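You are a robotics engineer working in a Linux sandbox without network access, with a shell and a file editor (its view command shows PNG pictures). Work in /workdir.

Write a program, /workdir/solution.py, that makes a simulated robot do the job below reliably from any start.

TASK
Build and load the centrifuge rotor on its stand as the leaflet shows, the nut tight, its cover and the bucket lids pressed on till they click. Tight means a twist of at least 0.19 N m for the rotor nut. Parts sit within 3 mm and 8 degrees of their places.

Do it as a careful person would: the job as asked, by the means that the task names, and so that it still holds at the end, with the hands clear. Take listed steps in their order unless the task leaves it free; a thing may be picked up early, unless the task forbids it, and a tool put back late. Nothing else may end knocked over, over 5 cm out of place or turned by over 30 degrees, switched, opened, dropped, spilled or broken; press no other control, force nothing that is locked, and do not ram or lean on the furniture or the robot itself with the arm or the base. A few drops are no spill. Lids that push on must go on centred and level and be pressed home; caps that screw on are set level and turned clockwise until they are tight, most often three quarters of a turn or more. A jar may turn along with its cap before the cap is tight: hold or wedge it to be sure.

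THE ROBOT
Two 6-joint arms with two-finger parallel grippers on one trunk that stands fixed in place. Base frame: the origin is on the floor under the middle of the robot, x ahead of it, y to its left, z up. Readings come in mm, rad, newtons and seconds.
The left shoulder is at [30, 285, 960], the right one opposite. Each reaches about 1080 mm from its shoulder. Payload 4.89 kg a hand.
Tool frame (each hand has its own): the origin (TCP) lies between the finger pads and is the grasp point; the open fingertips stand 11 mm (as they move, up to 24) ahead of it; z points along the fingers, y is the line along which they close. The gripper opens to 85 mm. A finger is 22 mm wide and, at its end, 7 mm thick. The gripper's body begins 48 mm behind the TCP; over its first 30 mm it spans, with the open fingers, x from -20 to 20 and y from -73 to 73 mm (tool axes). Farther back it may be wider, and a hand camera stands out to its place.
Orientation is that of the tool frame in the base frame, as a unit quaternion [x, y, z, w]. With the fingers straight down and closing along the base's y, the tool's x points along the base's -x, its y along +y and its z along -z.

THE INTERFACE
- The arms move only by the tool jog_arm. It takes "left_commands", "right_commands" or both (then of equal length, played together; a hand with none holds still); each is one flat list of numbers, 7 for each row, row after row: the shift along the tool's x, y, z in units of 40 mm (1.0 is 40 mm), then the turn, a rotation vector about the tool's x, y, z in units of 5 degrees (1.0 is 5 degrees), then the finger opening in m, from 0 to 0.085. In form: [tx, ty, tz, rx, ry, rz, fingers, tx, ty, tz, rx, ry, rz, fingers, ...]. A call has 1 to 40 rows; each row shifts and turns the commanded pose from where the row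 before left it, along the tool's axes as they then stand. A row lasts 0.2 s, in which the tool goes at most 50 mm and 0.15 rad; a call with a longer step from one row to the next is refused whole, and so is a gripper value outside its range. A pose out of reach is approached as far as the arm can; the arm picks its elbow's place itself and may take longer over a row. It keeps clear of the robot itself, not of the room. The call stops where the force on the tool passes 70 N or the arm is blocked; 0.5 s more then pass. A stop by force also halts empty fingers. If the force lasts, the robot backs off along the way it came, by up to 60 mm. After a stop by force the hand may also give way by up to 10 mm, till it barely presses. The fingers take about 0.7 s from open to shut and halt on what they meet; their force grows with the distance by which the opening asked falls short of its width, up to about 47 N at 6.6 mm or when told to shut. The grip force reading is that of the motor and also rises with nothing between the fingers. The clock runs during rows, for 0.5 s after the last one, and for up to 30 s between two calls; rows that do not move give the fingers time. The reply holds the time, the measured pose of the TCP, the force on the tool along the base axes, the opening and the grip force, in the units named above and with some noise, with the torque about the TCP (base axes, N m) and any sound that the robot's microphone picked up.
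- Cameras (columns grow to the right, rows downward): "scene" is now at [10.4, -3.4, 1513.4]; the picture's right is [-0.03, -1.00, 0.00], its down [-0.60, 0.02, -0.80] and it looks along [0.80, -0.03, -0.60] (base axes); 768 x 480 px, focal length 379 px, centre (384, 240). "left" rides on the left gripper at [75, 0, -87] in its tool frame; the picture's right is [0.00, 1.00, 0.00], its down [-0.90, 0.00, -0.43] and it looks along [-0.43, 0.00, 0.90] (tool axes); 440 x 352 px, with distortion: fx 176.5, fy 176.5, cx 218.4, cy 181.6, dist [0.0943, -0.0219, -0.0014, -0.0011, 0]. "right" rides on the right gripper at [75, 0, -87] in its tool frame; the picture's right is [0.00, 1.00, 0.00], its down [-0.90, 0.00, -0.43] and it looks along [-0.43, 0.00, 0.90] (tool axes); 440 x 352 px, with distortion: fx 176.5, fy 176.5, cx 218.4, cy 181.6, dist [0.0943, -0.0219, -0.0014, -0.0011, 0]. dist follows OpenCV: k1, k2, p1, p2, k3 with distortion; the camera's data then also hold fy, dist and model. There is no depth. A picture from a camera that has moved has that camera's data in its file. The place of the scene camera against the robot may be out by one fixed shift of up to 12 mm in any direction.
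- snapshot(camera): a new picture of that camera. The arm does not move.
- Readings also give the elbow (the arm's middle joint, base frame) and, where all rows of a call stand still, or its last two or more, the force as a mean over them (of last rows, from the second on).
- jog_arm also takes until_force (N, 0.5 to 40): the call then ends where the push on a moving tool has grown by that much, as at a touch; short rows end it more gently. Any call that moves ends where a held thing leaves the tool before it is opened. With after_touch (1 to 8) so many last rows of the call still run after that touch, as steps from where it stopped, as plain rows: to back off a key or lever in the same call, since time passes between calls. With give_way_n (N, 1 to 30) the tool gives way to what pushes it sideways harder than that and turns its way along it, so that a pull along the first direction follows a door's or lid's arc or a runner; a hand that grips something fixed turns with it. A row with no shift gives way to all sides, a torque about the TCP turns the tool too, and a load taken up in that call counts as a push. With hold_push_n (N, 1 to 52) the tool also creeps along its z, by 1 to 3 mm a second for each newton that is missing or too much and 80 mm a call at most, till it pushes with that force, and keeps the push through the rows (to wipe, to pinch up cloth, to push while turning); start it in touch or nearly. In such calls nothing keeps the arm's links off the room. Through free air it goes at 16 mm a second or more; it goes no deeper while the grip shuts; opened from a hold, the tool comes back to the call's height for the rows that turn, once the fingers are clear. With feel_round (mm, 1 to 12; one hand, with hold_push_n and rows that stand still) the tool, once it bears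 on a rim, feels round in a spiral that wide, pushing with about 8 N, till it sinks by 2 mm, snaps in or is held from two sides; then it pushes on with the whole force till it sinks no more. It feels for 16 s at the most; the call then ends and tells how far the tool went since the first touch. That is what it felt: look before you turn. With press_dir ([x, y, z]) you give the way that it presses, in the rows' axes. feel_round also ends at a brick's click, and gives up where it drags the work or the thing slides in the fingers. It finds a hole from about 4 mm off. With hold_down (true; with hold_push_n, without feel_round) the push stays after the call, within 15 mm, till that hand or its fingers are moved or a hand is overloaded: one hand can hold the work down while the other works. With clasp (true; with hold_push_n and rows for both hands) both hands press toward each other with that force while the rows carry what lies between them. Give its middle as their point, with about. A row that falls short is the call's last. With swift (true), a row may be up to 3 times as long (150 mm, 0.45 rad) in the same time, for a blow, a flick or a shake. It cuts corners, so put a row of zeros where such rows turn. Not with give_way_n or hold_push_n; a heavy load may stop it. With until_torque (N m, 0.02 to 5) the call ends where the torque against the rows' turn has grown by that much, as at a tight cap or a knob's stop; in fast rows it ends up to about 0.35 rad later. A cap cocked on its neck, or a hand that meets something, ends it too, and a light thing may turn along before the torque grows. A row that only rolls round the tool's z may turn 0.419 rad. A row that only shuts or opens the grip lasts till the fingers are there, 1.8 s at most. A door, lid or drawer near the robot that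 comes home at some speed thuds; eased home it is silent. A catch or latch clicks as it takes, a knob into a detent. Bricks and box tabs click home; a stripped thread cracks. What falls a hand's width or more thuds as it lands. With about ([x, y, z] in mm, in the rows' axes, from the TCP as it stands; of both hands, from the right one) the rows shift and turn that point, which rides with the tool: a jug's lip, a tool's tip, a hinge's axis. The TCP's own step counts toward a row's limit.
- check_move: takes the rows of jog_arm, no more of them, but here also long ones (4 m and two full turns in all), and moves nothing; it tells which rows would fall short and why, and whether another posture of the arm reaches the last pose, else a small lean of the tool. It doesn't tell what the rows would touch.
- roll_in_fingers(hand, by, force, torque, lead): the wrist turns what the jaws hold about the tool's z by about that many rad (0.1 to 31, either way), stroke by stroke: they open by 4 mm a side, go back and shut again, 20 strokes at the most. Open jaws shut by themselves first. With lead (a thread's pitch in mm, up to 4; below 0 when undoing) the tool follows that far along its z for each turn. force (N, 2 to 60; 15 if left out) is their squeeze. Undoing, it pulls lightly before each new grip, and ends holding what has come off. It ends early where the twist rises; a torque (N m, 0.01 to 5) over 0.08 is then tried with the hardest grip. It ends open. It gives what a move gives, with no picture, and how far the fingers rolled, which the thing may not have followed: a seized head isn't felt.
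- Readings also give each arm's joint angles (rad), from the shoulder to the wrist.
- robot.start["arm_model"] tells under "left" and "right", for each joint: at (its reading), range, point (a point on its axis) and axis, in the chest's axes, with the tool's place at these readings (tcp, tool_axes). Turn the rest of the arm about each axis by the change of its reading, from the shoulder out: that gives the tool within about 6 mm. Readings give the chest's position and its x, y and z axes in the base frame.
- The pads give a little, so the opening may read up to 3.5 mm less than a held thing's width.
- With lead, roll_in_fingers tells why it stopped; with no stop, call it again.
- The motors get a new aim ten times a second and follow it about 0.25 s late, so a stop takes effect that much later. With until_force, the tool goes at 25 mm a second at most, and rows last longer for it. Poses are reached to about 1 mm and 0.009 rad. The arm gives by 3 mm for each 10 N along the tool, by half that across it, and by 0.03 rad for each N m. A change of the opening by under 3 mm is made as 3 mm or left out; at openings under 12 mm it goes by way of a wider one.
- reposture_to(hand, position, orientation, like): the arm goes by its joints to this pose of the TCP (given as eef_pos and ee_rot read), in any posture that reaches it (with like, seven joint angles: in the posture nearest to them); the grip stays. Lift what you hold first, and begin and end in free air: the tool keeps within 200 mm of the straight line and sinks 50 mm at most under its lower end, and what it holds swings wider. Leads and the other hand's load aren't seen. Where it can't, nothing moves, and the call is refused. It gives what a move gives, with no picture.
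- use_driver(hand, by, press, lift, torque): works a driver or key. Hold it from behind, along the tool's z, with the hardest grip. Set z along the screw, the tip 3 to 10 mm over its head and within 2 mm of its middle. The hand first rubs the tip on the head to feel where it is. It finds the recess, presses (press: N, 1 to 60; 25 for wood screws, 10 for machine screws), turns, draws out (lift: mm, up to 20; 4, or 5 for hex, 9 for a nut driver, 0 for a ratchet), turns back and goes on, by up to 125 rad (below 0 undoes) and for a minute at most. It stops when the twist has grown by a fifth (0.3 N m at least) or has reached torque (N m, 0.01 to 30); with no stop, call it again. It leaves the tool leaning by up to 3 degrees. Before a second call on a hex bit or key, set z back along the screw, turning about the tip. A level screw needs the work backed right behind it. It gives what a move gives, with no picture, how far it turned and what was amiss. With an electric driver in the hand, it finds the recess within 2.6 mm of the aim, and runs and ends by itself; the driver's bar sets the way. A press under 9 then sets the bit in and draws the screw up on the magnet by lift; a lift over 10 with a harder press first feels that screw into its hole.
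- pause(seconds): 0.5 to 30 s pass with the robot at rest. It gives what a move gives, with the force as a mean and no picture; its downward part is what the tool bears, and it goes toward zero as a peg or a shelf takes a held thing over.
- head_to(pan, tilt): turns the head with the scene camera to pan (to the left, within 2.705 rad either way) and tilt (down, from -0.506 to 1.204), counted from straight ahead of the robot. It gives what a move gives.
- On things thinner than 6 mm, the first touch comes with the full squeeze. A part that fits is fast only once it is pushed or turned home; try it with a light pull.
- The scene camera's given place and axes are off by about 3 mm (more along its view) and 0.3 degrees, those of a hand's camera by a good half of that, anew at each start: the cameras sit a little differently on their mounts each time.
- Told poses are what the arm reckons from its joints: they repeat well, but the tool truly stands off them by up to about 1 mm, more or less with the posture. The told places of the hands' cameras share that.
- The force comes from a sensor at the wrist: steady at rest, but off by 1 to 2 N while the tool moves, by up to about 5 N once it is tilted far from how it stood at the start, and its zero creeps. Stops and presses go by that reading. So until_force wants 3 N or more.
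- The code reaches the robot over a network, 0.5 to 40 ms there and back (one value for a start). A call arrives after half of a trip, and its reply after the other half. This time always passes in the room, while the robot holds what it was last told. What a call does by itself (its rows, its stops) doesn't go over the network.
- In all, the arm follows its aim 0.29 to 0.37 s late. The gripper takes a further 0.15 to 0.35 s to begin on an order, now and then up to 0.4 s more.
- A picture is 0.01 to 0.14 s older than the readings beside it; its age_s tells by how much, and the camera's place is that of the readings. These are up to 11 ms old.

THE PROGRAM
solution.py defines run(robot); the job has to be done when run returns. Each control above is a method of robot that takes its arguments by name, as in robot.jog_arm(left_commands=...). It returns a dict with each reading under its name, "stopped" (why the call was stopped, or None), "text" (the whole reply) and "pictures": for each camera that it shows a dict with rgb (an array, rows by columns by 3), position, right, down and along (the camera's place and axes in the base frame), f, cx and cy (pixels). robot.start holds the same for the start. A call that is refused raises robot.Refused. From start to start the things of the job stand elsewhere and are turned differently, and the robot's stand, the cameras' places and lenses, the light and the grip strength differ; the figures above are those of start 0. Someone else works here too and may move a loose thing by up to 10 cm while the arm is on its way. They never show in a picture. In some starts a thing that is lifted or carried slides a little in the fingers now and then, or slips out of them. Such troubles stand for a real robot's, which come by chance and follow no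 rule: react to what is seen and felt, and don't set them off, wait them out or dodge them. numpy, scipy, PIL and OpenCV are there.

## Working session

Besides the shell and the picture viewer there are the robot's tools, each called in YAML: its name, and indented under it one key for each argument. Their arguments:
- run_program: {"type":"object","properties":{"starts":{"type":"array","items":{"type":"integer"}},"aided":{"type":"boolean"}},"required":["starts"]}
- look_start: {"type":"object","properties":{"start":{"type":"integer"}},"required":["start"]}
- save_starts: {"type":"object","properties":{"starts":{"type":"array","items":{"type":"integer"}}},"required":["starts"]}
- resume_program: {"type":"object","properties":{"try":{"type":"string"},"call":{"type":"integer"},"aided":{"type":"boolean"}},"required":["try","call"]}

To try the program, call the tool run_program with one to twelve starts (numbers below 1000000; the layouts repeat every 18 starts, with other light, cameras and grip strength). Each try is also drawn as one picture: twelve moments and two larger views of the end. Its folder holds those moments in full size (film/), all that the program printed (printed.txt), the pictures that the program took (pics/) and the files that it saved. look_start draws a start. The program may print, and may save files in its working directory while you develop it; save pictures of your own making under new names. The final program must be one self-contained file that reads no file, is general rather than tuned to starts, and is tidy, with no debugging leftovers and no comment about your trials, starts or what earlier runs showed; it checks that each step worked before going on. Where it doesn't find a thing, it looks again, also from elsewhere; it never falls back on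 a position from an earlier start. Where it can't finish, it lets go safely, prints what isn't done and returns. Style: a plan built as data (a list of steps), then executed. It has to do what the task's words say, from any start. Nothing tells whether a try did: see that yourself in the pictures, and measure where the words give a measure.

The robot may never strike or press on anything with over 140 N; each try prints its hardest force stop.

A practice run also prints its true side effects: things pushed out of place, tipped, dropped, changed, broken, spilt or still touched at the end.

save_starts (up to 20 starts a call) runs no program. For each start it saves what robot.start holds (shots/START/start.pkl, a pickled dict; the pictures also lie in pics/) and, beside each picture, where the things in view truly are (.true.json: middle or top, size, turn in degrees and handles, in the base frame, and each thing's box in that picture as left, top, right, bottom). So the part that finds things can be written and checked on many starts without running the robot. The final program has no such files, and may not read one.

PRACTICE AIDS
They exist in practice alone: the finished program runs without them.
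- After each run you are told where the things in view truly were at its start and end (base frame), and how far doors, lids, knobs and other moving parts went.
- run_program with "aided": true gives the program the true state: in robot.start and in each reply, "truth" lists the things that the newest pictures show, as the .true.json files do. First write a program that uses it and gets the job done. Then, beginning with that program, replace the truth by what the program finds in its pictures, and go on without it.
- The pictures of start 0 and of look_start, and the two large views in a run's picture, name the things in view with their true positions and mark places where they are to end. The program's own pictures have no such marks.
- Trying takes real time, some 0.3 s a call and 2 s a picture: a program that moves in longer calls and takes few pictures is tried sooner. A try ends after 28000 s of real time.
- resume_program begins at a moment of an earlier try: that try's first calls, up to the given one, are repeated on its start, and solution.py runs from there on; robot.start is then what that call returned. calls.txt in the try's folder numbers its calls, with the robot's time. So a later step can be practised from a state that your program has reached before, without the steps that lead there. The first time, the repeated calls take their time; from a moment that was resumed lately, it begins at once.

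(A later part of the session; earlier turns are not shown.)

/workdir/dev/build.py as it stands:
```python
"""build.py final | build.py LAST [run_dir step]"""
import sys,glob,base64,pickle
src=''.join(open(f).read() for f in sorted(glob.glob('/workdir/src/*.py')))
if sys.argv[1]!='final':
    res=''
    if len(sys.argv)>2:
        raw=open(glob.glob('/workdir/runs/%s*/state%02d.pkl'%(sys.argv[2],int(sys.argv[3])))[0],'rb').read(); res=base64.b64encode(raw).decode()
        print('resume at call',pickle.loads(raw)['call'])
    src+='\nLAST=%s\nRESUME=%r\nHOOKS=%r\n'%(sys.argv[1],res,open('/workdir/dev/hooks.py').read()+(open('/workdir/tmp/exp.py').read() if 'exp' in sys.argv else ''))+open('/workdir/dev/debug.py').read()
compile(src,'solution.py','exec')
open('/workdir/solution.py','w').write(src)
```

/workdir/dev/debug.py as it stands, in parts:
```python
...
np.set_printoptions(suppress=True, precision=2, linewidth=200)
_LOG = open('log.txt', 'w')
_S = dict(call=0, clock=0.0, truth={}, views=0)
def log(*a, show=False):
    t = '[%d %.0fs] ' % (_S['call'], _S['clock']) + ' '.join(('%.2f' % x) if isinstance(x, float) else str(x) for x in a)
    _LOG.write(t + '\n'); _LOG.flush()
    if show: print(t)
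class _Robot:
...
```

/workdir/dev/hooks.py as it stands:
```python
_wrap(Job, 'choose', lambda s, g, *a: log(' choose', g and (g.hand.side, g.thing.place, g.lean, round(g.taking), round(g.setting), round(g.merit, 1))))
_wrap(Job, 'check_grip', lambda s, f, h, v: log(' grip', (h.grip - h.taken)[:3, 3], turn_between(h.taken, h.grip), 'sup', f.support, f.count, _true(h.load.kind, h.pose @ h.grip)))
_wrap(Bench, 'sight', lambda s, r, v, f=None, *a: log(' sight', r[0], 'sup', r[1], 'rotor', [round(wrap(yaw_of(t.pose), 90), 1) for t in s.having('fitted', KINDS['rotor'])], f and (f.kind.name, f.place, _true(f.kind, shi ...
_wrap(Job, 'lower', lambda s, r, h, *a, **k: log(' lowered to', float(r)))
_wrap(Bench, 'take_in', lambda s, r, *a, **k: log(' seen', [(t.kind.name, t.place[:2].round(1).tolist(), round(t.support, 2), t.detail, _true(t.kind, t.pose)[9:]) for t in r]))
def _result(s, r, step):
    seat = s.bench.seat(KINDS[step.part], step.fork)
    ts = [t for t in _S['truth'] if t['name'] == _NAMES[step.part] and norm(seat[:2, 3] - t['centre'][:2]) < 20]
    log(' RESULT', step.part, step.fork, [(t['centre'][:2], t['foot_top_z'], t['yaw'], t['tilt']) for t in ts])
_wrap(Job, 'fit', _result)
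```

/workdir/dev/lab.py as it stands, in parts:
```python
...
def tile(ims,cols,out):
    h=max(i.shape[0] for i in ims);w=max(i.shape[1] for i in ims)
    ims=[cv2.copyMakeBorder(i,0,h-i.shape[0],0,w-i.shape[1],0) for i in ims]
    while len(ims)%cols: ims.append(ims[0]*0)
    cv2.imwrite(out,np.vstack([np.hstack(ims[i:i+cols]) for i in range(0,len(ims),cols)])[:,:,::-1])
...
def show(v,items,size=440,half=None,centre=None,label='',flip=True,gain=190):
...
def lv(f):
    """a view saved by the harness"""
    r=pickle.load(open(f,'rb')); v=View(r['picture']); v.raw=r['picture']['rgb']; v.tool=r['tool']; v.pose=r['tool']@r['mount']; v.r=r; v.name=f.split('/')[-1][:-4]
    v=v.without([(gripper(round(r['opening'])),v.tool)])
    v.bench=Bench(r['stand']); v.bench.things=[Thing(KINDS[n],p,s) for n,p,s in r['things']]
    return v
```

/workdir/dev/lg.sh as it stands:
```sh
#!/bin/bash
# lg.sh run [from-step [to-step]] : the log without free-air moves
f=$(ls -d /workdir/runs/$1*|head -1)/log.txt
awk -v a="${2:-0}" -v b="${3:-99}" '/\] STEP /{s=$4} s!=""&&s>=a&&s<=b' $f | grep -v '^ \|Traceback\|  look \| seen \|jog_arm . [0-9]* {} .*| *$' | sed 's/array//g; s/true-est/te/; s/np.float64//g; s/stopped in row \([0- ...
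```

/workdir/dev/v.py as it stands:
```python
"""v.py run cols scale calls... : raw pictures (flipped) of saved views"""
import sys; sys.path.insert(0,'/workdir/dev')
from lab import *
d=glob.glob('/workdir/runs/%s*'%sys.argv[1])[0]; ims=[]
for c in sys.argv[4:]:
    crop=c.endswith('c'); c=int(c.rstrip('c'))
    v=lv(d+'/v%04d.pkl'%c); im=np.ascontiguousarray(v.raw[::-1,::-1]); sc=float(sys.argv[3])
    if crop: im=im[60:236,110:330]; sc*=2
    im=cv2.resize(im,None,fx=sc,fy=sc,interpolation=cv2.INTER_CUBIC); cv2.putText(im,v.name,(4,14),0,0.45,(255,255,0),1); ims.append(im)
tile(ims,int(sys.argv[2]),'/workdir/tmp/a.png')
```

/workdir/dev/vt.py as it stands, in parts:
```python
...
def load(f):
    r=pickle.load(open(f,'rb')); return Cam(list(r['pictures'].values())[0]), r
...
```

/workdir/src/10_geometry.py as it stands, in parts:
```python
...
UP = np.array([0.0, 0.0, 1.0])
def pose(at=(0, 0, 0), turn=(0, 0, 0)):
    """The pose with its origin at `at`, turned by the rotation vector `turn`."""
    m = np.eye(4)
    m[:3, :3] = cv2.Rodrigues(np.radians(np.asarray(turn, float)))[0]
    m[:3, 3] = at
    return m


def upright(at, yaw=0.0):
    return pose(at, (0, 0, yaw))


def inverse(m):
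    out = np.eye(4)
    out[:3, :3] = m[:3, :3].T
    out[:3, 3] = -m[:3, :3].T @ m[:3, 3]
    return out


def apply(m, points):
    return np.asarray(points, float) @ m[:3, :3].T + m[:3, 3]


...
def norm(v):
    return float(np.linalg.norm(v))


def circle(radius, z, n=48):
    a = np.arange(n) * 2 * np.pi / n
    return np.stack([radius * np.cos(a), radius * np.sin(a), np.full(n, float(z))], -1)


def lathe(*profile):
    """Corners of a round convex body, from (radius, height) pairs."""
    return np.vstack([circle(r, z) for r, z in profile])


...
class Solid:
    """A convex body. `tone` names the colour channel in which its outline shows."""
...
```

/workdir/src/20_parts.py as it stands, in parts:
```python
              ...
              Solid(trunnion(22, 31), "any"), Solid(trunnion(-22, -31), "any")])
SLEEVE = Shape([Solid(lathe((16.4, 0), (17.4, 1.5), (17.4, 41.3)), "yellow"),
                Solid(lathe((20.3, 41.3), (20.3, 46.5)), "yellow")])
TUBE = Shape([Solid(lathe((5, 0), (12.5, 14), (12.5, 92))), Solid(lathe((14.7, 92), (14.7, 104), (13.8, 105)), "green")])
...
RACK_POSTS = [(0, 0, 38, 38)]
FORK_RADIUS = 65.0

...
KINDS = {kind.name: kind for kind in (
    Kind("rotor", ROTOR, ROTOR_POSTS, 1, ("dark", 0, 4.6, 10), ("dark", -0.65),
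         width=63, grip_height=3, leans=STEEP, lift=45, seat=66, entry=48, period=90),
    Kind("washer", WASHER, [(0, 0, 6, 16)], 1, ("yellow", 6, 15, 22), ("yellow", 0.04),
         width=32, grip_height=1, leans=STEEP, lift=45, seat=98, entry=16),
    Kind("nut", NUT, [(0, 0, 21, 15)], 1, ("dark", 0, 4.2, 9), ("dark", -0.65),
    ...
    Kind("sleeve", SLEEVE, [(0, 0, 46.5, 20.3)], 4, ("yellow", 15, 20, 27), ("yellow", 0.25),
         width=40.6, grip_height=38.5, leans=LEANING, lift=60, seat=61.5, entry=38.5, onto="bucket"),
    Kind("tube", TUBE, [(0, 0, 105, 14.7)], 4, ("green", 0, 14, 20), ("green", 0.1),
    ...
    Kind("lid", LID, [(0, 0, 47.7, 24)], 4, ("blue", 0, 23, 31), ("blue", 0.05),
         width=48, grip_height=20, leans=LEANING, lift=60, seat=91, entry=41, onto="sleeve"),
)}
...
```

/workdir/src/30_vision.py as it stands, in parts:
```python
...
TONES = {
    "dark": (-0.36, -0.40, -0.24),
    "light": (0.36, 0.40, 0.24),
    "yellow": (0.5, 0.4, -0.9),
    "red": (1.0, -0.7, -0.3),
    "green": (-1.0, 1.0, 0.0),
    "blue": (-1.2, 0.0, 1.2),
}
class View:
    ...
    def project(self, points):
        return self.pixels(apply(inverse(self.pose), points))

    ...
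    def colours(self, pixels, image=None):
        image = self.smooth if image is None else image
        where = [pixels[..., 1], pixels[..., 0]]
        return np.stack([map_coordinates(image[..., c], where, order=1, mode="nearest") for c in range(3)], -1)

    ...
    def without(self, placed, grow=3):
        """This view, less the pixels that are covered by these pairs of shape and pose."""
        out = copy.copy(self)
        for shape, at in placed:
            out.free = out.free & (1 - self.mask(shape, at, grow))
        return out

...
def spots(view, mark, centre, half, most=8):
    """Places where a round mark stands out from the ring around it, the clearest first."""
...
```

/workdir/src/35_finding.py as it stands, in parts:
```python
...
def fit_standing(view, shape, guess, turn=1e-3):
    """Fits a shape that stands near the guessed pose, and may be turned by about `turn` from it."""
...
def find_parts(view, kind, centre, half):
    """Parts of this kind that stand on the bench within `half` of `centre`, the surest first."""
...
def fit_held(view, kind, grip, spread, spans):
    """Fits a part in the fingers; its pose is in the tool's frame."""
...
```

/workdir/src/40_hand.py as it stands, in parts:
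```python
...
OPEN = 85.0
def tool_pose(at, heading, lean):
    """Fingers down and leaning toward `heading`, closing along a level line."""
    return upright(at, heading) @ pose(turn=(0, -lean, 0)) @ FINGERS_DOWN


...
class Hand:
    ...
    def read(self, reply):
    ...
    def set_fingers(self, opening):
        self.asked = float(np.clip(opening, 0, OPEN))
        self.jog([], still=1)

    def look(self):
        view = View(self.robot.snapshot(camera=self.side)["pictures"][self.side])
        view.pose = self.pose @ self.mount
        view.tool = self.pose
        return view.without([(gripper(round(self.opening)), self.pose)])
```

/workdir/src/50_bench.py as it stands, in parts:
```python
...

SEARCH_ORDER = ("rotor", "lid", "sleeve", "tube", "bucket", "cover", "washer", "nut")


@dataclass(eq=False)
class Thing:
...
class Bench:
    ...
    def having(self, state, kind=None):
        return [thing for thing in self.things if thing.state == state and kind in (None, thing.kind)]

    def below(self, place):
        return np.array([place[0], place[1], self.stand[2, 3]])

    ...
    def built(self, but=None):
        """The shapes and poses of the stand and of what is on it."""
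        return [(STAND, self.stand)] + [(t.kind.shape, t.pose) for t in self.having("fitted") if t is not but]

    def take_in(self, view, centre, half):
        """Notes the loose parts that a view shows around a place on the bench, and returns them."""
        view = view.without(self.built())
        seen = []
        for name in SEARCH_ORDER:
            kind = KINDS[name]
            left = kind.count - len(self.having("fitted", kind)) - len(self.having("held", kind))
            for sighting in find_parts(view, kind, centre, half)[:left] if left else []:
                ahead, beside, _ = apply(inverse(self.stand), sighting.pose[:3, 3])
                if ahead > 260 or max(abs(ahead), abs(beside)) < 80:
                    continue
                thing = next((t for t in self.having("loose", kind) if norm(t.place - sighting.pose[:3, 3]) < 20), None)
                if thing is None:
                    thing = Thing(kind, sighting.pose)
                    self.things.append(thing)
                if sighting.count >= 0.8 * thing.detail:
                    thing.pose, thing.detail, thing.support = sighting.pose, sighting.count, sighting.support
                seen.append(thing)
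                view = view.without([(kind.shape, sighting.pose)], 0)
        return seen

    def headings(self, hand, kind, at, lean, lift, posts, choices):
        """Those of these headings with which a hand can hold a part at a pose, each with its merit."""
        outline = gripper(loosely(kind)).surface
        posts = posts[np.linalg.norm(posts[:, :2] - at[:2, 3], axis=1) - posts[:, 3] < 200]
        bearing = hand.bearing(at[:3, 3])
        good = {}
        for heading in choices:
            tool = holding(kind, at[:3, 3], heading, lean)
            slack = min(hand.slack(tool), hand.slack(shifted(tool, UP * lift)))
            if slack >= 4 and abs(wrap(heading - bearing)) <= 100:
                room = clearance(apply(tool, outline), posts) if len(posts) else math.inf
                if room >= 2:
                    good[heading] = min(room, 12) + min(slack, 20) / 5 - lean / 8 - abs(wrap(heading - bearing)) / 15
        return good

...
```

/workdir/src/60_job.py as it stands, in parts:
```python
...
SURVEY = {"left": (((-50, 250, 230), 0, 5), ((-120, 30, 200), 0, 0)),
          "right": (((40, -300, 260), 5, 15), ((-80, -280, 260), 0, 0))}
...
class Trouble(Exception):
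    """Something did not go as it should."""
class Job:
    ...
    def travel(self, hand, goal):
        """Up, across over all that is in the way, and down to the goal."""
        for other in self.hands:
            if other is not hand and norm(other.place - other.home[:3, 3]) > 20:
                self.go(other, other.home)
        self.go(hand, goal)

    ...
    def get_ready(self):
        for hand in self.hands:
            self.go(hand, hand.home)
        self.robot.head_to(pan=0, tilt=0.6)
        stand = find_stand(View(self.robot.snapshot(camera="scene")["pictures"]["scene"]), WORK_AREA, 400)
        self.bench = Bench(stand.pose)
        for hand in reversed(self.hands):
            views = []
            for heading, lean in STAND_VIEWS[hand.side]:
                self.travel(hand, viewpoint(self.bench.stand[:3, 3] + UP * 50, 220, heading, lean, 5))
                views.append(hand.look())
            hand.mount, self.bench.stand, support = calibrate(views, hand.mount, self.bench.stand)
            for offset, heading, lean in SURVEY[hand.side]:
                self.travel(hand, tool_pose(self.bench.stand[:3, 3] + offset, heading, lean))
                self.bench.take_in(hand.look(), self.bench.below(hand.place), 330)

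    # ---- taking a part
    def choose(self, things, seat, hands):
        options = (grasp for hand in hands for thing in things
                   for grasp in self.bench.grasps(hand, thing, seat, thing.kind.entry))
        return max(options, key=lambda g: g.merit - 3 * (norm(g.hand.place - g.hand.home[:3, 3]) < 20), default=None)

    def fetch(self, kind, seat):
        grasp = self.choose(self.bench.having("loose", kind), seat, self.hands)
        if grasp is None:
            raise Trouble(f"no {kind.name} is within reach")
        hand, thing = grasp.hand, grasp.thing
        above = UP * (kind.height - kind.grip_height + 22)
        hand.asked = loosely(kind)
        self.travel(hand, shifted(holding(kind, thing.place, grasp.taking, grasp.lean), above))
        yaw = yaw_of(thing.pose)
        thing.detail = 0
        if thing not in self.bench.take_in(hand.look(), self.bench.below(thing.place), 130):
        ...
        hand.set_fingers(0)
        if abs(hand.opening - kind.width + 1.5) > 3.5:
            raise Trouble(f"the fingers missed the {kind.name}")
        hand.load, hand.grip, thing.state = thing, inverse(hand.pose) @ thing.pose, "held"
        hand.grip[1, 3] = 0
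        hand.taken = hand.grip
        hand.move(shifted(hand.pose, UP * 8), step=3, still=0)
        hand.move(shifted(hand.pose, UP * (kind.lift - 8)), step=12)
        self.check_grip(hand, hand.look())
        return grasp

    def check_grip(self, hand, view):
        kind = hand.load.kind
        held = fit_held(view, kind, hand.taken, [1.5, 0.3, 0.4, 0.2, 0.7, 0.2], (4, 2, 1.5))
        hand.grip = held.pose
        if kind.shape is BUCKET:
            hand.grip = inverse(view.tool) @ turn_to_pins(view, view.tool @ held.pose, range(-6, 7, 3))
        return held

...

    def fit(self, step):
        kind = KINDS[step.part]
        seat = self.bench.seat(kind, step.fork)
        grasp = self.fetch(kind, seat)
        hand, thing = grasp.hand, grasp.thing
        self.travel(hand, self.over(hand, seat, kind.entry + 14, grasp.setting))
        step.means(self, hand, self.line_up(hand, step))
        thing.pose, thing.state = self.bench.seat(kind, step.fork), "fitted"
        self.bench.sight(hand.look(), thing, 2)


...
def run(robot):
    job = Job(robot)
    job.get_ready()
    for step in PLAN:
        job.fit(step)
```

```bash
cd /workdir && dev/lg.sh 014 8 20 | grep -v "until_force': 8"
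```

```text
[177 0s] STEP 8 sleeve 0
[177 0s] choose ('right', ([ 789.94, -131.42, 899.79]), 28, 20, 30, (28.3))
[185 543s] grip [ 0.19 0.09 -0.93] [-0.05 0.14 -0. ] sup 0.96 85 te [-0.24 0.58 -0.61] dyaw 0.0 tilt 0
[187 547s] grip [-0.63 0.2 -0.33] [ 0.02 -0.03 -0. ] sup 0.69 87 te [-1.14 -0.62 -0.02] dyaw 0.0 tilt 0
[187 547s] sight [-0.72 0.76 0.28] sup 0.77 rotor [1.7] ('bucket', ([887.1 , 52.09, 922.34]), 'te [-0.38 0.15 -0.63] dyaw 0.9 tilt 0')
[189 554s] jog_arm r 23 {'until_force': 6} [ 880.1 49.4 1024.8] F [0.3 1. 0.1] o 40.50 | touch@23
[190 556s] lowered to 0.78
[193 559s] sight [-0.53 0.97 0.6 ] sup 0.89 rotor [1.6] ('sleeve', ([887.97, 52.5 , 960.32]), 'te [-2.43 -1.47 0.83] dyaw 0.0 tilt 0')
[193 559s] RESULT sleeve 0 [([885.0, 52.0], [962.0, 1009.0], -88.0, 0)]
[193 559s] STEP 9 sleeve 1
[193 559s] choose ('right', ([ 822.65, -263.2 , 899.66]), 24, 10, 50, (27.7))
[203 577s] grip [ 0.03 0.29 -0.59] [-0. 0.12 -0. ] sup 0.95 83 te [0.2 0.34 0.09] dyaw 0.0 tilt 0
[205 583s] grip [-0.68 0.34 -0.26] [ 0.05 0.01 -0. ] sup 0.71 82 te [-0.4 -0.29 -0.31] dyaw 0.0 tilt 0
[205 583s] sight [-0.77 0.18 -0.26] sup 0.80 rotor [1.8] ('bucket', ([819.54, 116.51, 922.42]), 'te [-0.77 -0.69 -0.16] dyaw 0.9 tilt 0')
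[208 586s] grip [-0.73 0.36 -0.23] [ 0.04 0.01 -0. ] sup 0.70 82 te [-0.39 -1.07 -0.48] dyaw 0.0 tilt 0
[208 586s] sight [-0.88 0.25 -0.28] sup 0.77 rotor [1.7] ('bucket', ([819.61, 116.53, 922.43]), 'te [-0.72 -0.78 -0.15] dyaw 0.9 tilt 0')
[210 593s] jog_arm r 23 {'until_force': 6} [ 815.9 113.2 1024.7] F [0.2 1. 0.5] o 40.10 | touch@23
[211 594s] lowered to 1.56
[214 597s] sight [-0.62 0.4 -0.27] sup 0.92 rotor [1.7] ('sleeve', ([820.22, 117.57, 961.01]), 'te [-1.6 -1.97 1. ] dyaw 0.0 tilt 0')
[214 597s] RESULT sleeve 1 [([818.0, 116.0], [962.0, 1009.0], -51.0, 0)]
[214 597s] STEP 10 sleeve 3
[214 597s] choose ('right', ([ 746.34, -260.13, 899.51]), 8, 10, 30, (33.4))
[223 615s] grip [ 0.13 -0.05 -0.55] [-0.09 0.55 0. ] sup 0.93 74 te [-0.81 -0.35 0.38] dyaw 0.0 tilt 0
[225 620s] grip [ 1.03 0.01 -0.38] [-0.08 0.53 0. ] sup 0.66 73 te [-0.11 0.24 0.57] dyaw 0.0 tilt 0
[225 620s] sight [-0.76 1.48 0.6 ] sup 0.67 rotor [1.9] ('bucket', ([822.08, -16.33, 922.27]), 'te [-0.32 -0.15 -0.87] dyaw 1.9 tilt 0')
[227 626s] jog_arm r 23 {'until_force': 6} [ 820.3 -15.7 1023. ] F [0.1 0. 4.7] o 40.50 | 
[228 628s] lowered to -0.79
[231 632s] sight [-0.8 1.58 0.76] sup 0.98 rotor [1.6] ('sleeve', ([821.49, -16.09, 961.31]), 'te [ 0.31 -0.49 -0.31] dyaw 0.0 tilt 0')
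[231 632s] RESULT sleeve 3 [([821.0, -15.0], [962.0, 1009.0], -80.0, 0)]
[231 632s] STEP 11 sleeve 2
[231 632s] choose ('right', ([ 867.46, -180.13, 899.47]), 8, 20, 30, (32.6))
[239 644s] grip [-0.1 -0.03 -0.59] [-0.18 0.51 0. ] sup 0.95 75 te [-0.24 -0.21 0.11] dyaw 0.0 tilt 0
[241 649s] grip [ 0.81 0.01 -0.78] [-0.25 0.8 0. ] sup 0.73 75 te [0.67 0.55 0.25] dyaw 0.0 tilt 0
[241 649s] sight [ 0.31 0.47 -0.14] sup 0.56 rotor [1.3] ('bucket', ([754.46, 49.15, 922.22]), 'te [-0.77 -0.62 -0.08] dyaw 0.9 tilt 0')
[243 657s] jog_arm r 23 {'until_force': 6} [ 753.6 48.9 1022.8] F [-0.2 1.1 1.6] o 40.50 | touch@23
[244 658s] lowered to 0.88
[247 661s] sight [-0.23 0.68 -0. ] sup 0.94 rotor [1.5] ('sleeve', ([755.12, 48.87, 962.02]), 'te [ 0.11 -0.55 -0.27] dyaw 0.0 tilt 0')
[247 661s] RESULT sleeve 2 [([755.0, 49.0], [962.0, 1009.0], -109.0, 0)]
[247 661s] STEP 12 tube 0
[247 661s] choose ('left', ([853.76, 449.72, 903.23]), 24, 0, -20, (32.4))
[250 675s] FAILED 12 Trouble('the tube is not where it was')
<run_path>.Trouble: the tube is not where it was
```

```bash
cd /workdir && cat > tmp/t.py <<'E'
import sys,time; sys.path.insert(0,'dev')
from lab import *
ims=[]
v=lv('runs/014_start0/v0250.pkl'); k=KINDS['tube']
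at=upright((854,449.5,903.5))
ims.append(show(v,[(TUBE,at)],size=400,half=90))
print(spots(v,k.mark,at[:3,3]+UP*105,130,5), np.median(v.colours(v.project(apply(at,circle(7,105,24))))@TONES['green']), fit_standing(v,TUBE,at))
print([(s.pose[:3,3],s.support) for s in find_parts(v,k,v.bench.below(at[:3,3]),130)])
print([(t.kind.name,t.place,t.support) for t in v.bench.take_in(v,v.bench.below(at[:3,3]),130)])
for c in (187,225):
    v=lv('runs/014_start0/v%04d.pkl'%c)
    ims.append(show(v,[(SLEEVE,v.tool@v.r['grip'])],size=400,half=55))
tile(ims,3,'tmp/a.png')
E
python3 tmp/t.py
```

```text
[[ 853.5  449.  1008.5]
 [ 874.5  396.5 1008.5]
 [ 881.5  358.  1008.5]] 0.42837944626808167 Sighting(pose=array([[  1.  ,  -0.  ,   0.  , 853.79],
       [  0.  ,   1.  ,   0.  , 449.02],
       [  0.  ,   0.  ,   1.  , 903.59],
       [  0.  ,   0.  ,   0.  ,   1.  ]]), support=0.9649122807017544, count=57)
[(array([876.6 , 397.4 , 903.31]), 1.0), (array([854.  , 449.07, 903.4 ]), 0.9642857142857143), (array([898.67, 345.94, 903.34]), 0.9411764705882353)]
[('lid', array([959.01, 365.22, 899.34]), 0.6979166666666666), ('lid', array([922.89, 449.04, 899.39]), 0.6896551724137931), ('tube', array([898.67, 345.94, 903.34]), 0.9411764705882353)]
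```

View /workdir/tmp/a.png

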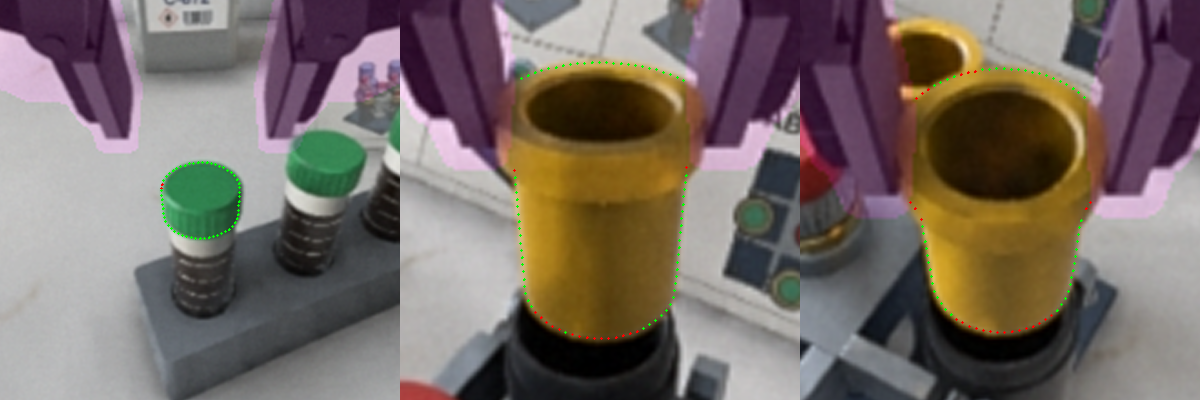

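```bash
cd /workdir && python3 - <<'E'
s=open('src/30_vision.py').read()
s=s.replace('"blue": (-1.2, 0.0, 1.2)','"blue": (-0.7, -0.5, 1.2)').replace('"green": (-1.0, 1.0, 0.0)','"green": (-0.7, 1.0, -0.3)')
open('src/30_vision.py','w').write(s)
s=open('src/20_parts.py').read()
s=s.replace('''(17.4, 41.3)), "yellow"),
                Solid(lathe((20.3, 41.3), (20.3, 46.5)), "yellow")])''','''(17.4, 38)), "yellow"),
                Solid(lathe((20.3, 38), (20.3, 46.5)), "yellow")])''').replace("grip_height=38.5","grip_height=39.5").replace("seat=61.5, entry=38.5","seat=62, entry=38")
open('src/20_parts.py','w').write(s)
s=open('src/50_bench.py').read()
a=s.index("    def take_in("); b=s.index("    def headings(")
s=s[:a]+'''    def take_in(self, view, centre, half):
        """Notes the loose parts that a view shows around a place on the bench, and returns them."""
        view = view.without(self.built())
        wanted = {kind: kind.count - len(self.having("fitted", kind) + self.having("held", kind)) for kind in KINDS.values()}
        sightings = [(kind, sighting) for kind in wanted if wanted[kind] for sighting in find_parts(view, kind, centre, half)]
        covered, seen = np.zeros_like(view.free), []
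        for kind, sighting in sorted(sightings, key=lambda pair: -pair[1].support - 0.1 * math.log(pair[1].count)):
            ahead, aside, _ = apply(inverse(self.stand), sighting.pose[:3, 3])
            mask = view.mask(kind.shape, sighting.pose)
            if not wanted[kind] or ahead > 260 or max(abs(ahead), abs(aside)) < 80 or (mask & covered).sum() > 0.6 * mask.sum():
                continue
            wanted[kind] -= 1
            covered |= mask
            thing = next((t for t in self.having("loose", kind) if norm(t.place - sighting.pose[:3, 3]) < 20), None)
            if thing is None:
                thing = Thing(kind, sighting.pose)
                self.things.append(thing)
            if sighting.count >= 0.8 * thing.detail:
                thing.pose, thing.detail, thing.support = sighting.pose, sighting.count, sighting.support
            seen.append(thing)
        return seen

'''+s[b:]
s=s.replace('''SEARCH_ORDER = ("rotor", "lid", "sleeve", "tube", "bucket", "cover", "washer", "nut")


''','')
open('src/50_bench.py','w').write(s)
E
python3 tmp/t.py | tail -1; python3 dev/build.py 20 014 12
```

```text
[('tube', array([853.94, 449.03, 903.43]), 0.9824561403508771), ('tube', array([876.51, 397.42, 903.37]), 1.0), ('tube', array([898.47, 346.  , 903.41]), 0.9803921568627451)]
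resume at call 247
```

resume_program:
  try: "014_start0"
  call: 247
  aided: true

```text
start 0: the program ran to its end; ended at 1044 s after 168 calls; force stops 0; side effects: none; picture: runs/015_start0/film.png
truly, at the start (base frame, mm): centrifuge rotor middle [693.0, 324.0, 916.0], turned -81.0 degrees; clamp washer middle [697.0, 80.0, 903.0], turned -97.0 degrees; rotor bucket middle [967.0, -128.0, 939.0], turned -112.0 degrees; tube sleeve middle [868.0, -181.0, 923.0], turned -119.0 degrees; crude oil tube middle [854.0, 449.0, 956.0], turned -67.0 degrees; rotor bucket middle [977.0, -231.0, 939.0], turned -100.0 degrees; tube sleeve middle [789.0, -131.0, 923.0], turned -98.0 degrees; crude oil tube middle [876.0, 397.0, 956.0], turned -67.0 degrees; rotor bucket middle [931.0, -310.0, 939.0], turned -95.0 degrees; tube sleeve middle [823.0, -263.0, 923.0], turned -91.0 degrees; crude oil tube middle [898.0, 346.0, 956.0], turned -67.0 degrees; rotor bucket middle [847.0, -429.0, 939.0], turned -113.0 degrees; tube sleeve middle [746.0, -260.0, 923.0], turned -100.0 degrees; crude oil tube middle [920.0, 295.0, 956.0], turned -67.0 degrees; rotor nut middle [736.0, 168.0, 910.0], turned -83.0 degrees; nut cover middle [717.0, -48.0, 906.0], turned -66.0 degrees
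truly, at the end (base frame, mm): centrifuge rotor middle [820.0, 50.0, 982.0], turned -89.0 degrees; clamp washer middle [820.0, 50.0, 1001.0], turned -117.0 degrees; rotor bucket middle [754.0, 50.0, 961.0], turned -180.0 degrees; tube sleeve middle [753.0, 50.0, 985.0], turned -110.0 degrees; rotor bucket middle [821.0, -16.0, 961.0], turned -89.0 degrees; rotor bucket middle [818.0, 116.0, 961.0], turned -89.0 degrees; rotor bucket middle [887.0, 51.0, 961.0], turned -179.0 degrees; crude oil tube middle [753.0, 50.0, 979.0], turned -87.0 degrees; rotor nut middle [820.0, 50.0, 1015.0], turned -83.0 degrees; nut cover middle [820.0, 50.0, 1025.0], turned -128.0 degrees; bucket lid middle [821.0, -16.0, 1014.0], turned -94.0 degrees; bucket lid middle [818.0, 116.0, 1014.0], turned -88.0 degrees; bucket lid middle [887.0, 51.0, 1014.0], turned -59.0 degrees; bucket lid middle [754.0, 50.0, 1014.0], turned -76.0 degrees; leaflet middle [1107.0, 147.0, 1033.0], turned -94.0 degrees; tube holder middle [887.0, 372.0, 921.0], turned -67.0 degrees
[415 1044s] END
```

```bash
cd /workdir && dev/lg.sh 015 12 20 | grep -v "until_force': 8"
```

```text
[247 0s] STEP 12 tube 0
[247 0s] choose ('left', ([853.76, 449.72, 903.23]), 24, 0, -20, (32.4))
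[256 685s] grip [-1.84 -0.07 0.34] [ 0. -1.15 -0. ] sup 1.00 35 te [-0.78 0.01 0.2 ] dyaw 0.0 tilt 0
[258 691s] grip [-1.85 -0.11 0.35] [ 0.01 -1.18 -0. ] sup 0.97 35 te [-0.81 0.01 -0.31] dyaw 0.0 tilt 1
[258 691s] sight [-0.57 0.03 0.01] sup 0.93 rotor [1.4] ('sleeve', ([886.7 , 51.4 , 960.33]), 'te [-1.14 0.57 1.42] dyaw 0.0 tilt 0')
[260 701s] jog_arm l 40 {'until_force': 6} [ 882.5 52.3 1042. ] F [ 0.9 -0.3 0.6] o 30.00 | 
[261 703s] jog_arm l 3 {'until_force': 6} [ 882.1 52.5 1039.7] F [-0.1 -0.3 2.5] o 30.00 | touch@3
[262 704s] lowered to 0.02
[265 707s] sight [-0.47 -0.22 -0.17] sup 1.00 rotor [1.2] ('tube', ([885.12, 52.07, 928.06]), 'te [ 0.36 -0.85 -1.39] dyaw 0.0 tilt 0')
[265 707s] RESULT tube 0 [([885.0, 51.0], [927.0, 1032.0], -86.0, 0)]
[265 707s] STEP 13 tube 1
[265 707s] choose ('left', ([876.52, 397.51, 903.47]), 8, -20, -20, (35.1))
[273 724s] grip [-0.49 -0.33 -0.25] [-0.18 -0.57 -0. ] sup 1.00 38 te [-0.32 -0.28 0.54] dyaw 0.0 tilt 0
[275 728s] grip [-0.22 -0.2 -0.12] [-0.1 -0.35 -0. ] sup 0.84 38 te [-0.45 -0.8 0.32] dyaw 0.0 tilt 1
[275 728s] sight [-0.61 -0.33 -0.17] sup 1.00 rotor [1.2] ('sleeve', ([820.19, 116.36, 961.04]), 'te [-0.59 -0.02 0.87] dyaw 0.0 tilt 0')
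[277 739s] jog_arm l 40 {'until_force': 6} [ 818.5 116.2 1038.5] F [0.1 1.2 2.6] o 30.00 | 
[278 740s] jog_arm l 2 {'until_force': 6} [ 818.1 116.2 1038.4] F [0.6 0.6 2.6] o 30.00 | touch@2
[279 741s] lowered to 0.18
[282 745s] sight [-0.11 0.02 0. ] sup 0.96 rotor [1.2] ('tube', ([818.45, 115.98, 927.53]), 'te [ 0.67 -0. -1.03] dyaw 0.0 tilt 0')
[282 745s] RESULT tube 1 [([819.0, 116.0], [927.0, 1032.0], -67.0, 0)]
[282 745s] STEP 14 tube 3
[282 745s] choose ('left', ([898.49, 345.85, 903.39]), 16, -20, -30, (32.8))
[290 759s] grip [-1.09 -0.04 0. ] [-0.28 -0.8 -0. ] sup 1.00 36 te [-0.37 0.24 0.42] dyaw 0.0 tilt 0
[292 765s] grip [-1.37 0. -0.04] [-0.34 -0.96 -0. ] sup 1.00 36 te [-0.61 0.11 0.15] dyaw 0.0 tilt 1
[292 765s] sight [-0.28 0.38 -0.75] sup 1.00 rotor [1.1] ('sleeve', ([822.12, -15.54, 961.25]), 'te [-0.84 0.15 1.25] dyaw 0.0 tilt 0')
[294 775s] jog_arm l 40 {'until_force': 6} [ 818.6 -13.3 1040.6] F [ 0.8 -2.2 1. ] o 30.00 | 
[295 776s] jog_arm l 3 {'until_force': 6} [ 818.5 -13.4 1039.9] F [ 0.3 -0.3 3. ] o 30.00 | touch@3
[296 777s] lowered to 1.12
[299 781s] sight [-0.2 0.81 -0.45] sup 0.95 rotor [1.0] ('tube', ([820.44, -15.11, 927.5 ]), 'te [-0.23 0.3 -0.55] dyaw 0.0 tilt 1')
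[299 781s] RESULT tube 3 [([820.0, -14.0], [927.0, 1032.0], -77.0, 1)]
[299 781s] STEP 15 tube 2
[299 781s] choose ('left', ([921.06, 294.9 , 903.24]), 16, -10, -30, (32.8))
[307 796s] grip [-0.4 0.05 0. ] [-0.09 -0.48 -0. ] sup 1.00 35 te [-0.37 -0.21 0.41] dyaw 0.0 tilt 1
[309 801s] grip [-0.85 0.02 -0.01] [-0.14 -0.75 -0. ] sup 0.97 35 te [-0.77 0.63 0.2 ] dyaw 0.0 tilt 1
[309 801s] sight [ 0.51 -0.55 -1.33] sup 1.00 rotor [0.8] ('sleeve', ([755.38, 49.93, 962.02]), 'te [-0.88 0.62 1.06] dyaw 0.0 tilt 0')
[311 812s] jog_arm l 40 {'until_force': 6} [ 753. 50.4 1040.1] F [0.4 0.4 2.4] o 29.30 | 
[312 813s] jog_arm l 2 {'until_force': 6} [ 752.5 50.5 1040. ] F [0.2 0.4 2.6] o 29.30 | touch@2
[313 814s] lowered to 1.34
[316 818s] sight [ 0.4 -0.45 -0.79] sup 0.98 rotor [0.9] ('tube', ([752.75, 50.55, 928.55]), 'te [-0.15 -0.1 -1.26] dyaw 0.0 tilt 1')
[316 818s] RESULT tube 2 [([753.0, 50.0], [927.0, 1032.0], -87.0, 1)]
[316 818s] STEP 16 lid 0
[316 818s] choose ('left', ([ 659.29, -289.14, 899.3 ]), 20, -60, -20, (33.7))
[324 835s] grip [ 0.22 0.05 -0.71] [ 0.9 0.54 -0. ] sup 0.93 153 te [ -9.29 166.29 -60.41] dyaw 0.0 tilt 0
[326 842s] grip [ 0.2 0.12 -0.84] [ 0.88 0.51 -0. ] sup 0.87 154 
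[326 842s] sight [-0.44 0.05 -0.56] sup 1.00 rotor [0.9] ('sleeve', ([888.01, 50.57, 960.44]), 'te [-1.57 0.38 1.87] dyaw 0.0 tilt 0')
[328 849s] jog_arm l 24 {'until_force': 6} [ 884.3 51.4 1034.1] F [0.7 0. 2.8] o 47.70 | touch@24
[329 850s] lowered to 1.61
[335 861s] jog_arm l 9 {'until_force': 4} [ 888. 50.8 1065.1] F [0.3 0.1 2.5] o 0.00 | touch@9
[336 864s] jog_arm l 10 {'hold_push_n': 15} [ 887.8 50.9 1063.6] F [ 0.9 -0.2 14.9] o 0.00 | 
[337 866s] jog_arm l 10 {'hold_push_n': 30} [ 887.1 51. 1061.9] F [ 0.8 -0.5 30.1] o 0.00 | heard: snap
[338 869s] jog_arm l 10 {'hold_push_n': 45} [ 886.3 50.6 1061.3] F [ 0.8 0.2 44.3] o 0.00 | 
[339 872s] jog_arm l 10 {'hold_push_n': 2} [ 888.2 50.9 1063.9] F [0.8 0.3 1.7] o 0.00 | 
[341 874s] sight [-0.42 0.14 -0.29] sup 0.59 rotor [0.7] ('lid', ([887.95, 50.68, 990.03]), '')
[341 874s] RESULT lid 0 []
[341 874s] STEP 17 lid 1
[341 874s] choose ('left', ([ 661.7 , -215.95, 899.5 ]), 8, -50, -30, (35.7))
[350 893s] grip [ 0.45 -0.08 -0.53] [1.24 1.02 0.01] sup 0.90 149 te [-11.24 92.5 -59.39] dyaw 0.0 tilt 0
[352 899s] grip [-0.88 -0.07 0.22] [0.59 0.45 0. ] sup 0.61 147 te [-170.03 -241.23 -143.2 ] dyaw 0.0 tilt 0
[352 899s] sight [-0.24 -0.17 -0.27] sup 1.00 rotor [1.0] ('sleeve', ([819.93, 116.29, 961.11]), 'te [-0.69 -0.12 0.9 ] dyaw 0.0 tilt 0')
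[354 907s] jog_arm l 24 {'until_force': 6} [ 817.8 116.7 1032.8] F [0.9 0.3 2.6] o 47.10 | touch@24
[355 908s] lowered to 0.50
[360 918s] jog_arm l 10 {'until_force': 4} [ 824.6 113.1 1064.2] F [0.7 0.8 2.5] o 0.00 | touch@10
[361 921s] jog_arm l 10 {'hold_push_n': 15} [ 824.3 112.9 1062.5] F [ 0.7 1.2 15.5] o 0.00 | 
[362 923s] jog_arm l 10 {'hold_push_n': 30} [ 824.5 113.5 1060.8] F [ 1.5 1.6 30.7] o 0.00 | heard: snap
[363 926s] jog_arm l 10 {'hold_push_n': 45} [ 824.4 112.8 1060.3] F [ 0.9 1.4 45.2] o 0.00 | 
[364 929s] jog_arm l 10 {'hold_push_n': 2} [ 824.7 112.8 1062.6] F [0.8 0.9 1.9] o 0.00 | 
[366 931s] sight [-0.44 -1.86 -1.69] sup 0.76 rotor [1.0] ('lid', ([820.44, 117.05, 990.21]), '')
[366 931s] RESULT lid 1 []
[366 931s] STEP 18 lid 3
[366 931s] choose ('left', ([ 650.82, -123.61, 898.98]), 12, -40, -40, (35.3))
[374 948s] grip [ 0.06 -0.12 -0.4 ] [0.96 1.14 0. ] sup 0.92 149 te [-0.01 0.85 -0.51] dyaw 0.0 tilt 0
[376 953s] grip [ 0.19 0.06 -0.52] [0.94 1.07 0. ] sup 0.85 151 
[376 953s] sight [-0.85 0.65 0.11] sup 0.95 rotor [1.0] ('sleeve', ([822.17, -16.13, 961.21]), 'te [-0.32 0.48 0.43] dyaw 0.0 tilt 0')
[378 960s] jog_arm l 24 {'until_force': 6} [ 819.9 -15.1 1034.1] F [0.6 0.8 3.1] o 47.10 | touch@24
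[379 961s] lowered to 1.10
[384 971s] jog_arm l 9 {'until_force': 4} [ 824. -17.8 1064.9] F [0.7 0.6 2.5] o 0.00 | touch@9
[385 974s] jog_arm l 10 {'hold_push_n': 15} [ 823.9 -17.6 1063.1] F [ 0.3 0.8 14.4] o 0.00 | 
[386 976s] jog_arm l 10 {'hold_push_n': 30} [ 823.6 -17.3 1061.4] F [ 2.3 0.7 31.1] o 0.00 | heard: snap
[387 979s] jog_arm l 10 {'hold_push_n': 45} [ 823.2 -17. 1061.2] F [ 0.3 0.7 43.8] o 0.00 | 
[388 982s] jog_arm l 10 {'hold_push_n': 2} [ 824. -18.1 1063.5] F [0.3 0.6 2.1] o 0.00 | 
[390 984s] sight [-0.61 0.67 0.04] sup 0.72 rotor [0.8] ('lid', ([823.59, -18. , 987.61]), '')
[390 984s] RESULT lid 3 []
[390 984s] STEP 19 lid 2
[390 984s] choose ('right', ([ 666.87, -368.68, 899.72]), 8, 0, 30, (36.2))
[399 1007s] grip [-0.1 -0.09 -0.26] [ 0. -0.11 0. ] sup 0.77 159 
[401 1013s] grip [ 0.11 -0.16 -0.44] [-0.03 -0.04 -0. ] sup 0.67 159 
[401 1013s] sight [ 0.07 0.63 -0.2 ] sup 1.00 rotor [0.6] ('sleeve', ([753.77, 49.04, 962.04]), 'te [ 0.16 0.33 -0.09] dyaw 0.0 tilt 0')
[403 1021s] jog_arm r 24 {'until_force': 6} [ 753.3 49.6 1034.3] F [-0.2 1.2 2. ] o 47.70 | touch@24
[404 1022s] lowered to 1.36
[409 1031s] jog_arm r 10 {'until_force': 4} [ 759.1 52.8 1064.2] F [-0.3 1.6 1.5] o 0.00 | touch@10
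[410 1034s] jog_arm r 10 {'hold_push_n': 15} [ 758.7 52.8 1062.5] F [-0.5 1.3 15. ] o 0.00 | 
[411 1037s] jog_arm r 10 {'hold_push_n': 30} [ 758.2 52.7 1060.9] F [-1.1 1.1 30.2] o 0.00 | heard: snap
[412 1039s] jog_arm r 10 {'hold_push_n': 45} [ 758. 52.6 1060.4] F [-2. 0.6 44.3] o 0.00 | 
[413 1042s] jog_arm r 10 {'hold_push_n': 2} [ 759.4 52.5 1062.6] F [-0.6 1. 2.9] o 0.00 | 
[415 1044s] sight [-0.06 0.29 -0.21] sup 0.79 rotor [0.8] ('lid', ([753.89, 49.05, 990.51]), '')
[415 1044s] RESULT lid 2 []
[415 1044s] END
```

```bash
cd /workdir && ls runs/015_start0/film | tr '\n' ' '; python3 -c "
import cv2; print(cv2.imread('runs/015_start0/film.png').shape)"; python3 dev/v.py 015 3 0.9 324c 326c 341c 366c 390c 415
```

```text
00_527s.png 01_554s.png 02_585s.png 03_657s.png 04_692s.png 05_730s.png 06_775s.png 07_818s.png 08_861s.png 09_960s.png 10_1013s.png 11_1044s.png (1000, 1280, 3)
```

View /workdir/tmp/a.png

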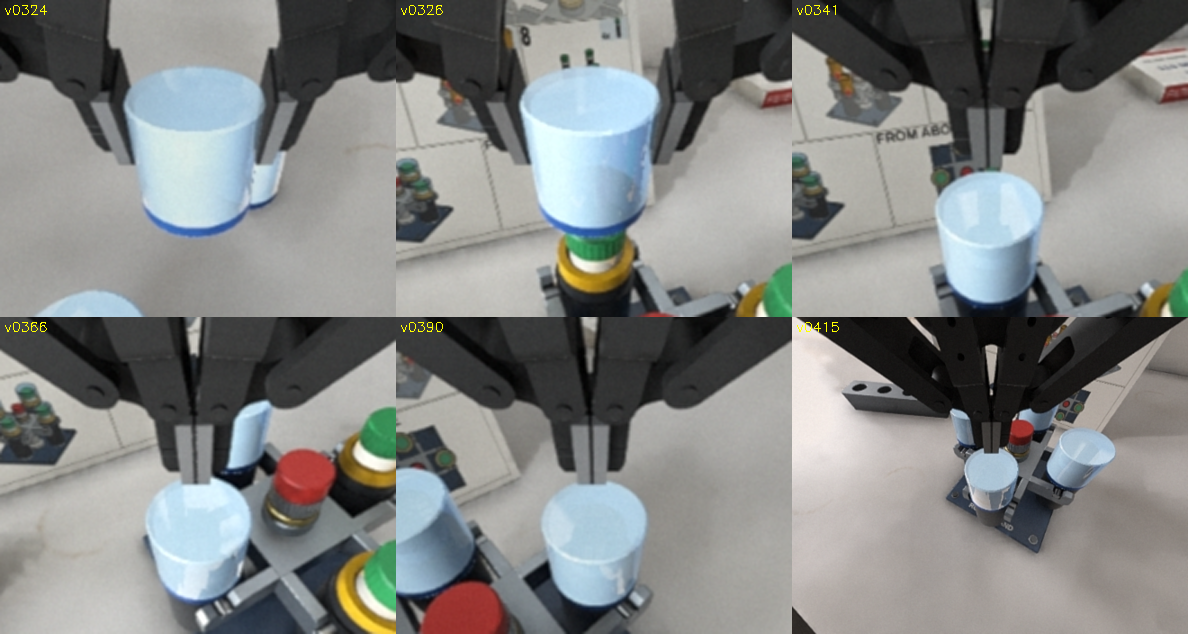

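View /workdir/runs/015_start0/film.png

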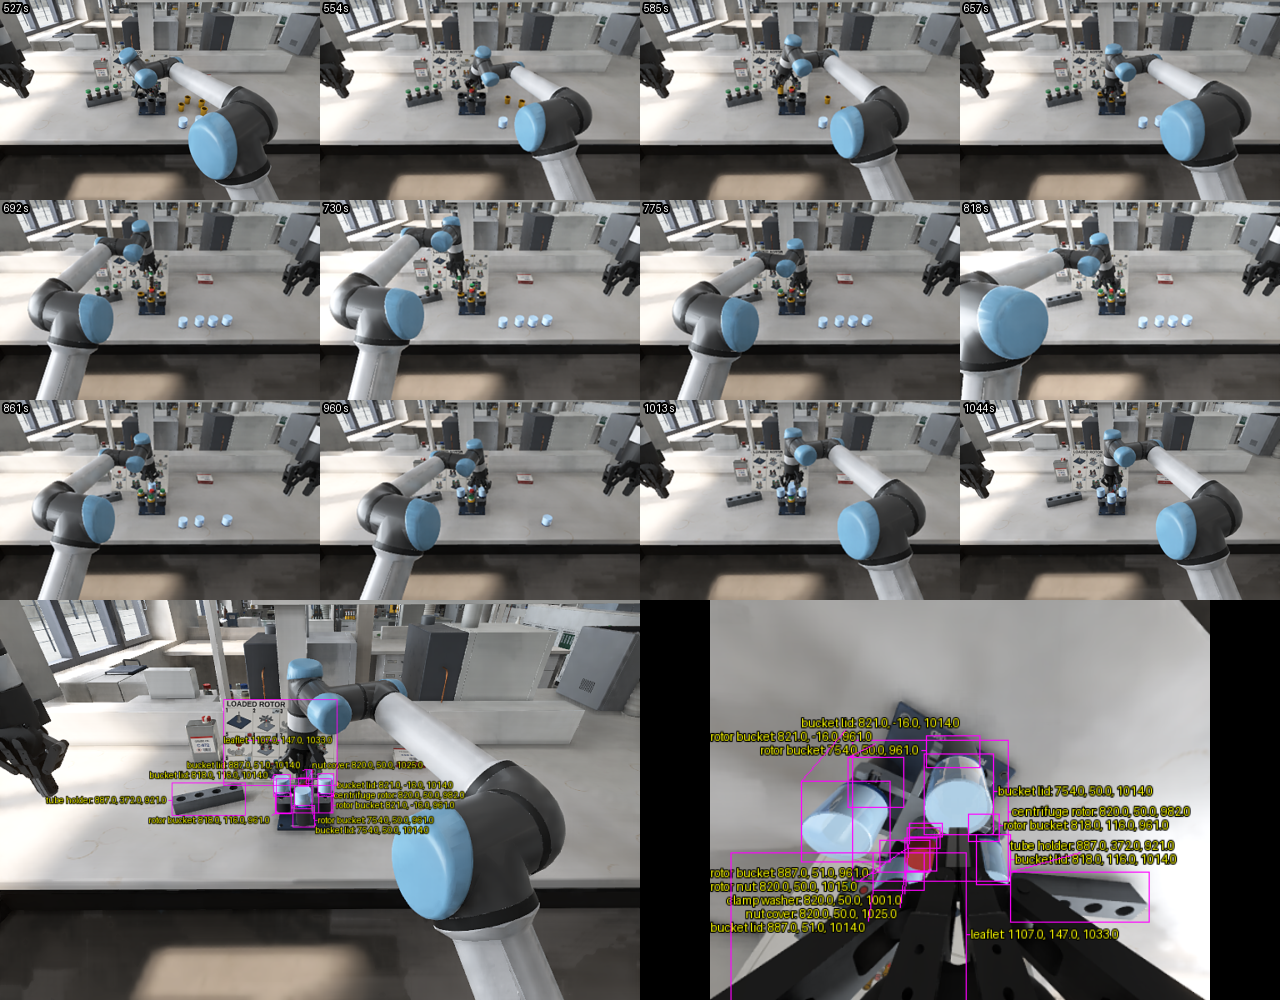

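```bash
cd /workdir && python3 - <<'E'
s=open('src/20_parts.py').read()
s=s.replace("FORK_RADIUS = 65.0","FORK_RADIUS = 66.0").replace("seat=91, entry=41","seat=90, entry=42")
open('src/20_parts.py','w').write(s)
s=open('src/60_job.py').read()
s=s.replace('''        grasp = self.choose(self.bench.having("loose", kind), seat, self.hands)
''','''        if not self.bench.having("loose", kind):
            self.survey(reversed(self.hands))
        grasp = self.choose(self.bench.having("loose", kind), seat, self.hands)
''')
s=s.replace('''            for offset, heading, lean in SURVEY[hand.side]:
                self.travel(hand, tool_pose(self.bench.stand[:3, 3] + offset, heading, lean))
                self.bench.take_in(hand.look(), self.bench.below(hand.place), 330)
''','''            self.survey([hand])

    def survey(self, hands):
        for hand in hands:
            hand.asked = OPEN
            for offset, heading, lean in SURVEY[hand.side]:
                self.travel(hand, tool_pose(self.bench.stand[:3, 3] + offset, heading, lean))
                self.bench.take_in(hand.look(), self.bench.below(hand.place), 330)
''')
s=s.replace('''    def fit(self, step):''','''    def recover(self):
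        for hand in self.hands:
            if hand.load and hand.opening > hand.load.kind.width - 5:
                raise Trouble("still holding")
            if hand.load:
                self.bench.things.remove(hand.load)
                hand.load = None
                hand.set_fingers(OPEN)
                hand.look()

    def carry_out(self, step):
        for _ in range(4):
            try:
                return self.fit(step)
            except Trouble as trouble:
                print(f"{step.part}: {trouble}")
                self.recover()
        raise Trouble(f"the {step.part} is not fitted")

    def fit(self, step):''')
s=s.replace("        job.fit(step)","        job.carry_out(step)")
s=s.replace('''        self.check_grip(hand, hand.look())
        return grasp''','''        self.check_grip(hand, hand.look())
        hand.taken = hand.grip
        return grasp''')
s=s.replace('''        kind = hand.load.kind
        held = fit_held(''','''        kind = hand.load.kind
        if hand.opening < kind.width - 5:
            raise Trouble(f"the {kind.name} has slipped out of the fingers")
        held = fit_held(''')
s=s.replace('''        hand.grip = held.pose
        if kind''','''        if held.support < 0.45:
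            raise Trouble(f"the {kind.name} has slid")
        hand.grip = held.pose
        if kind''')
open('src/60_job.py','w').write(s)
s=open('dev/debug.py').read()
s=s.replace("            job.fit(step)","            job.carry_out(step)").replace("    if show: print(t)","    if show: _print(t)").replace("_LOG = open","_print = print\ndef print(*a): log('TROUBLE', *a, show=True)\n_LOG = open")
open('dev/debug.py','w').write(s)
E
python3 dev/build.py 20
```

```text
(no output)
```

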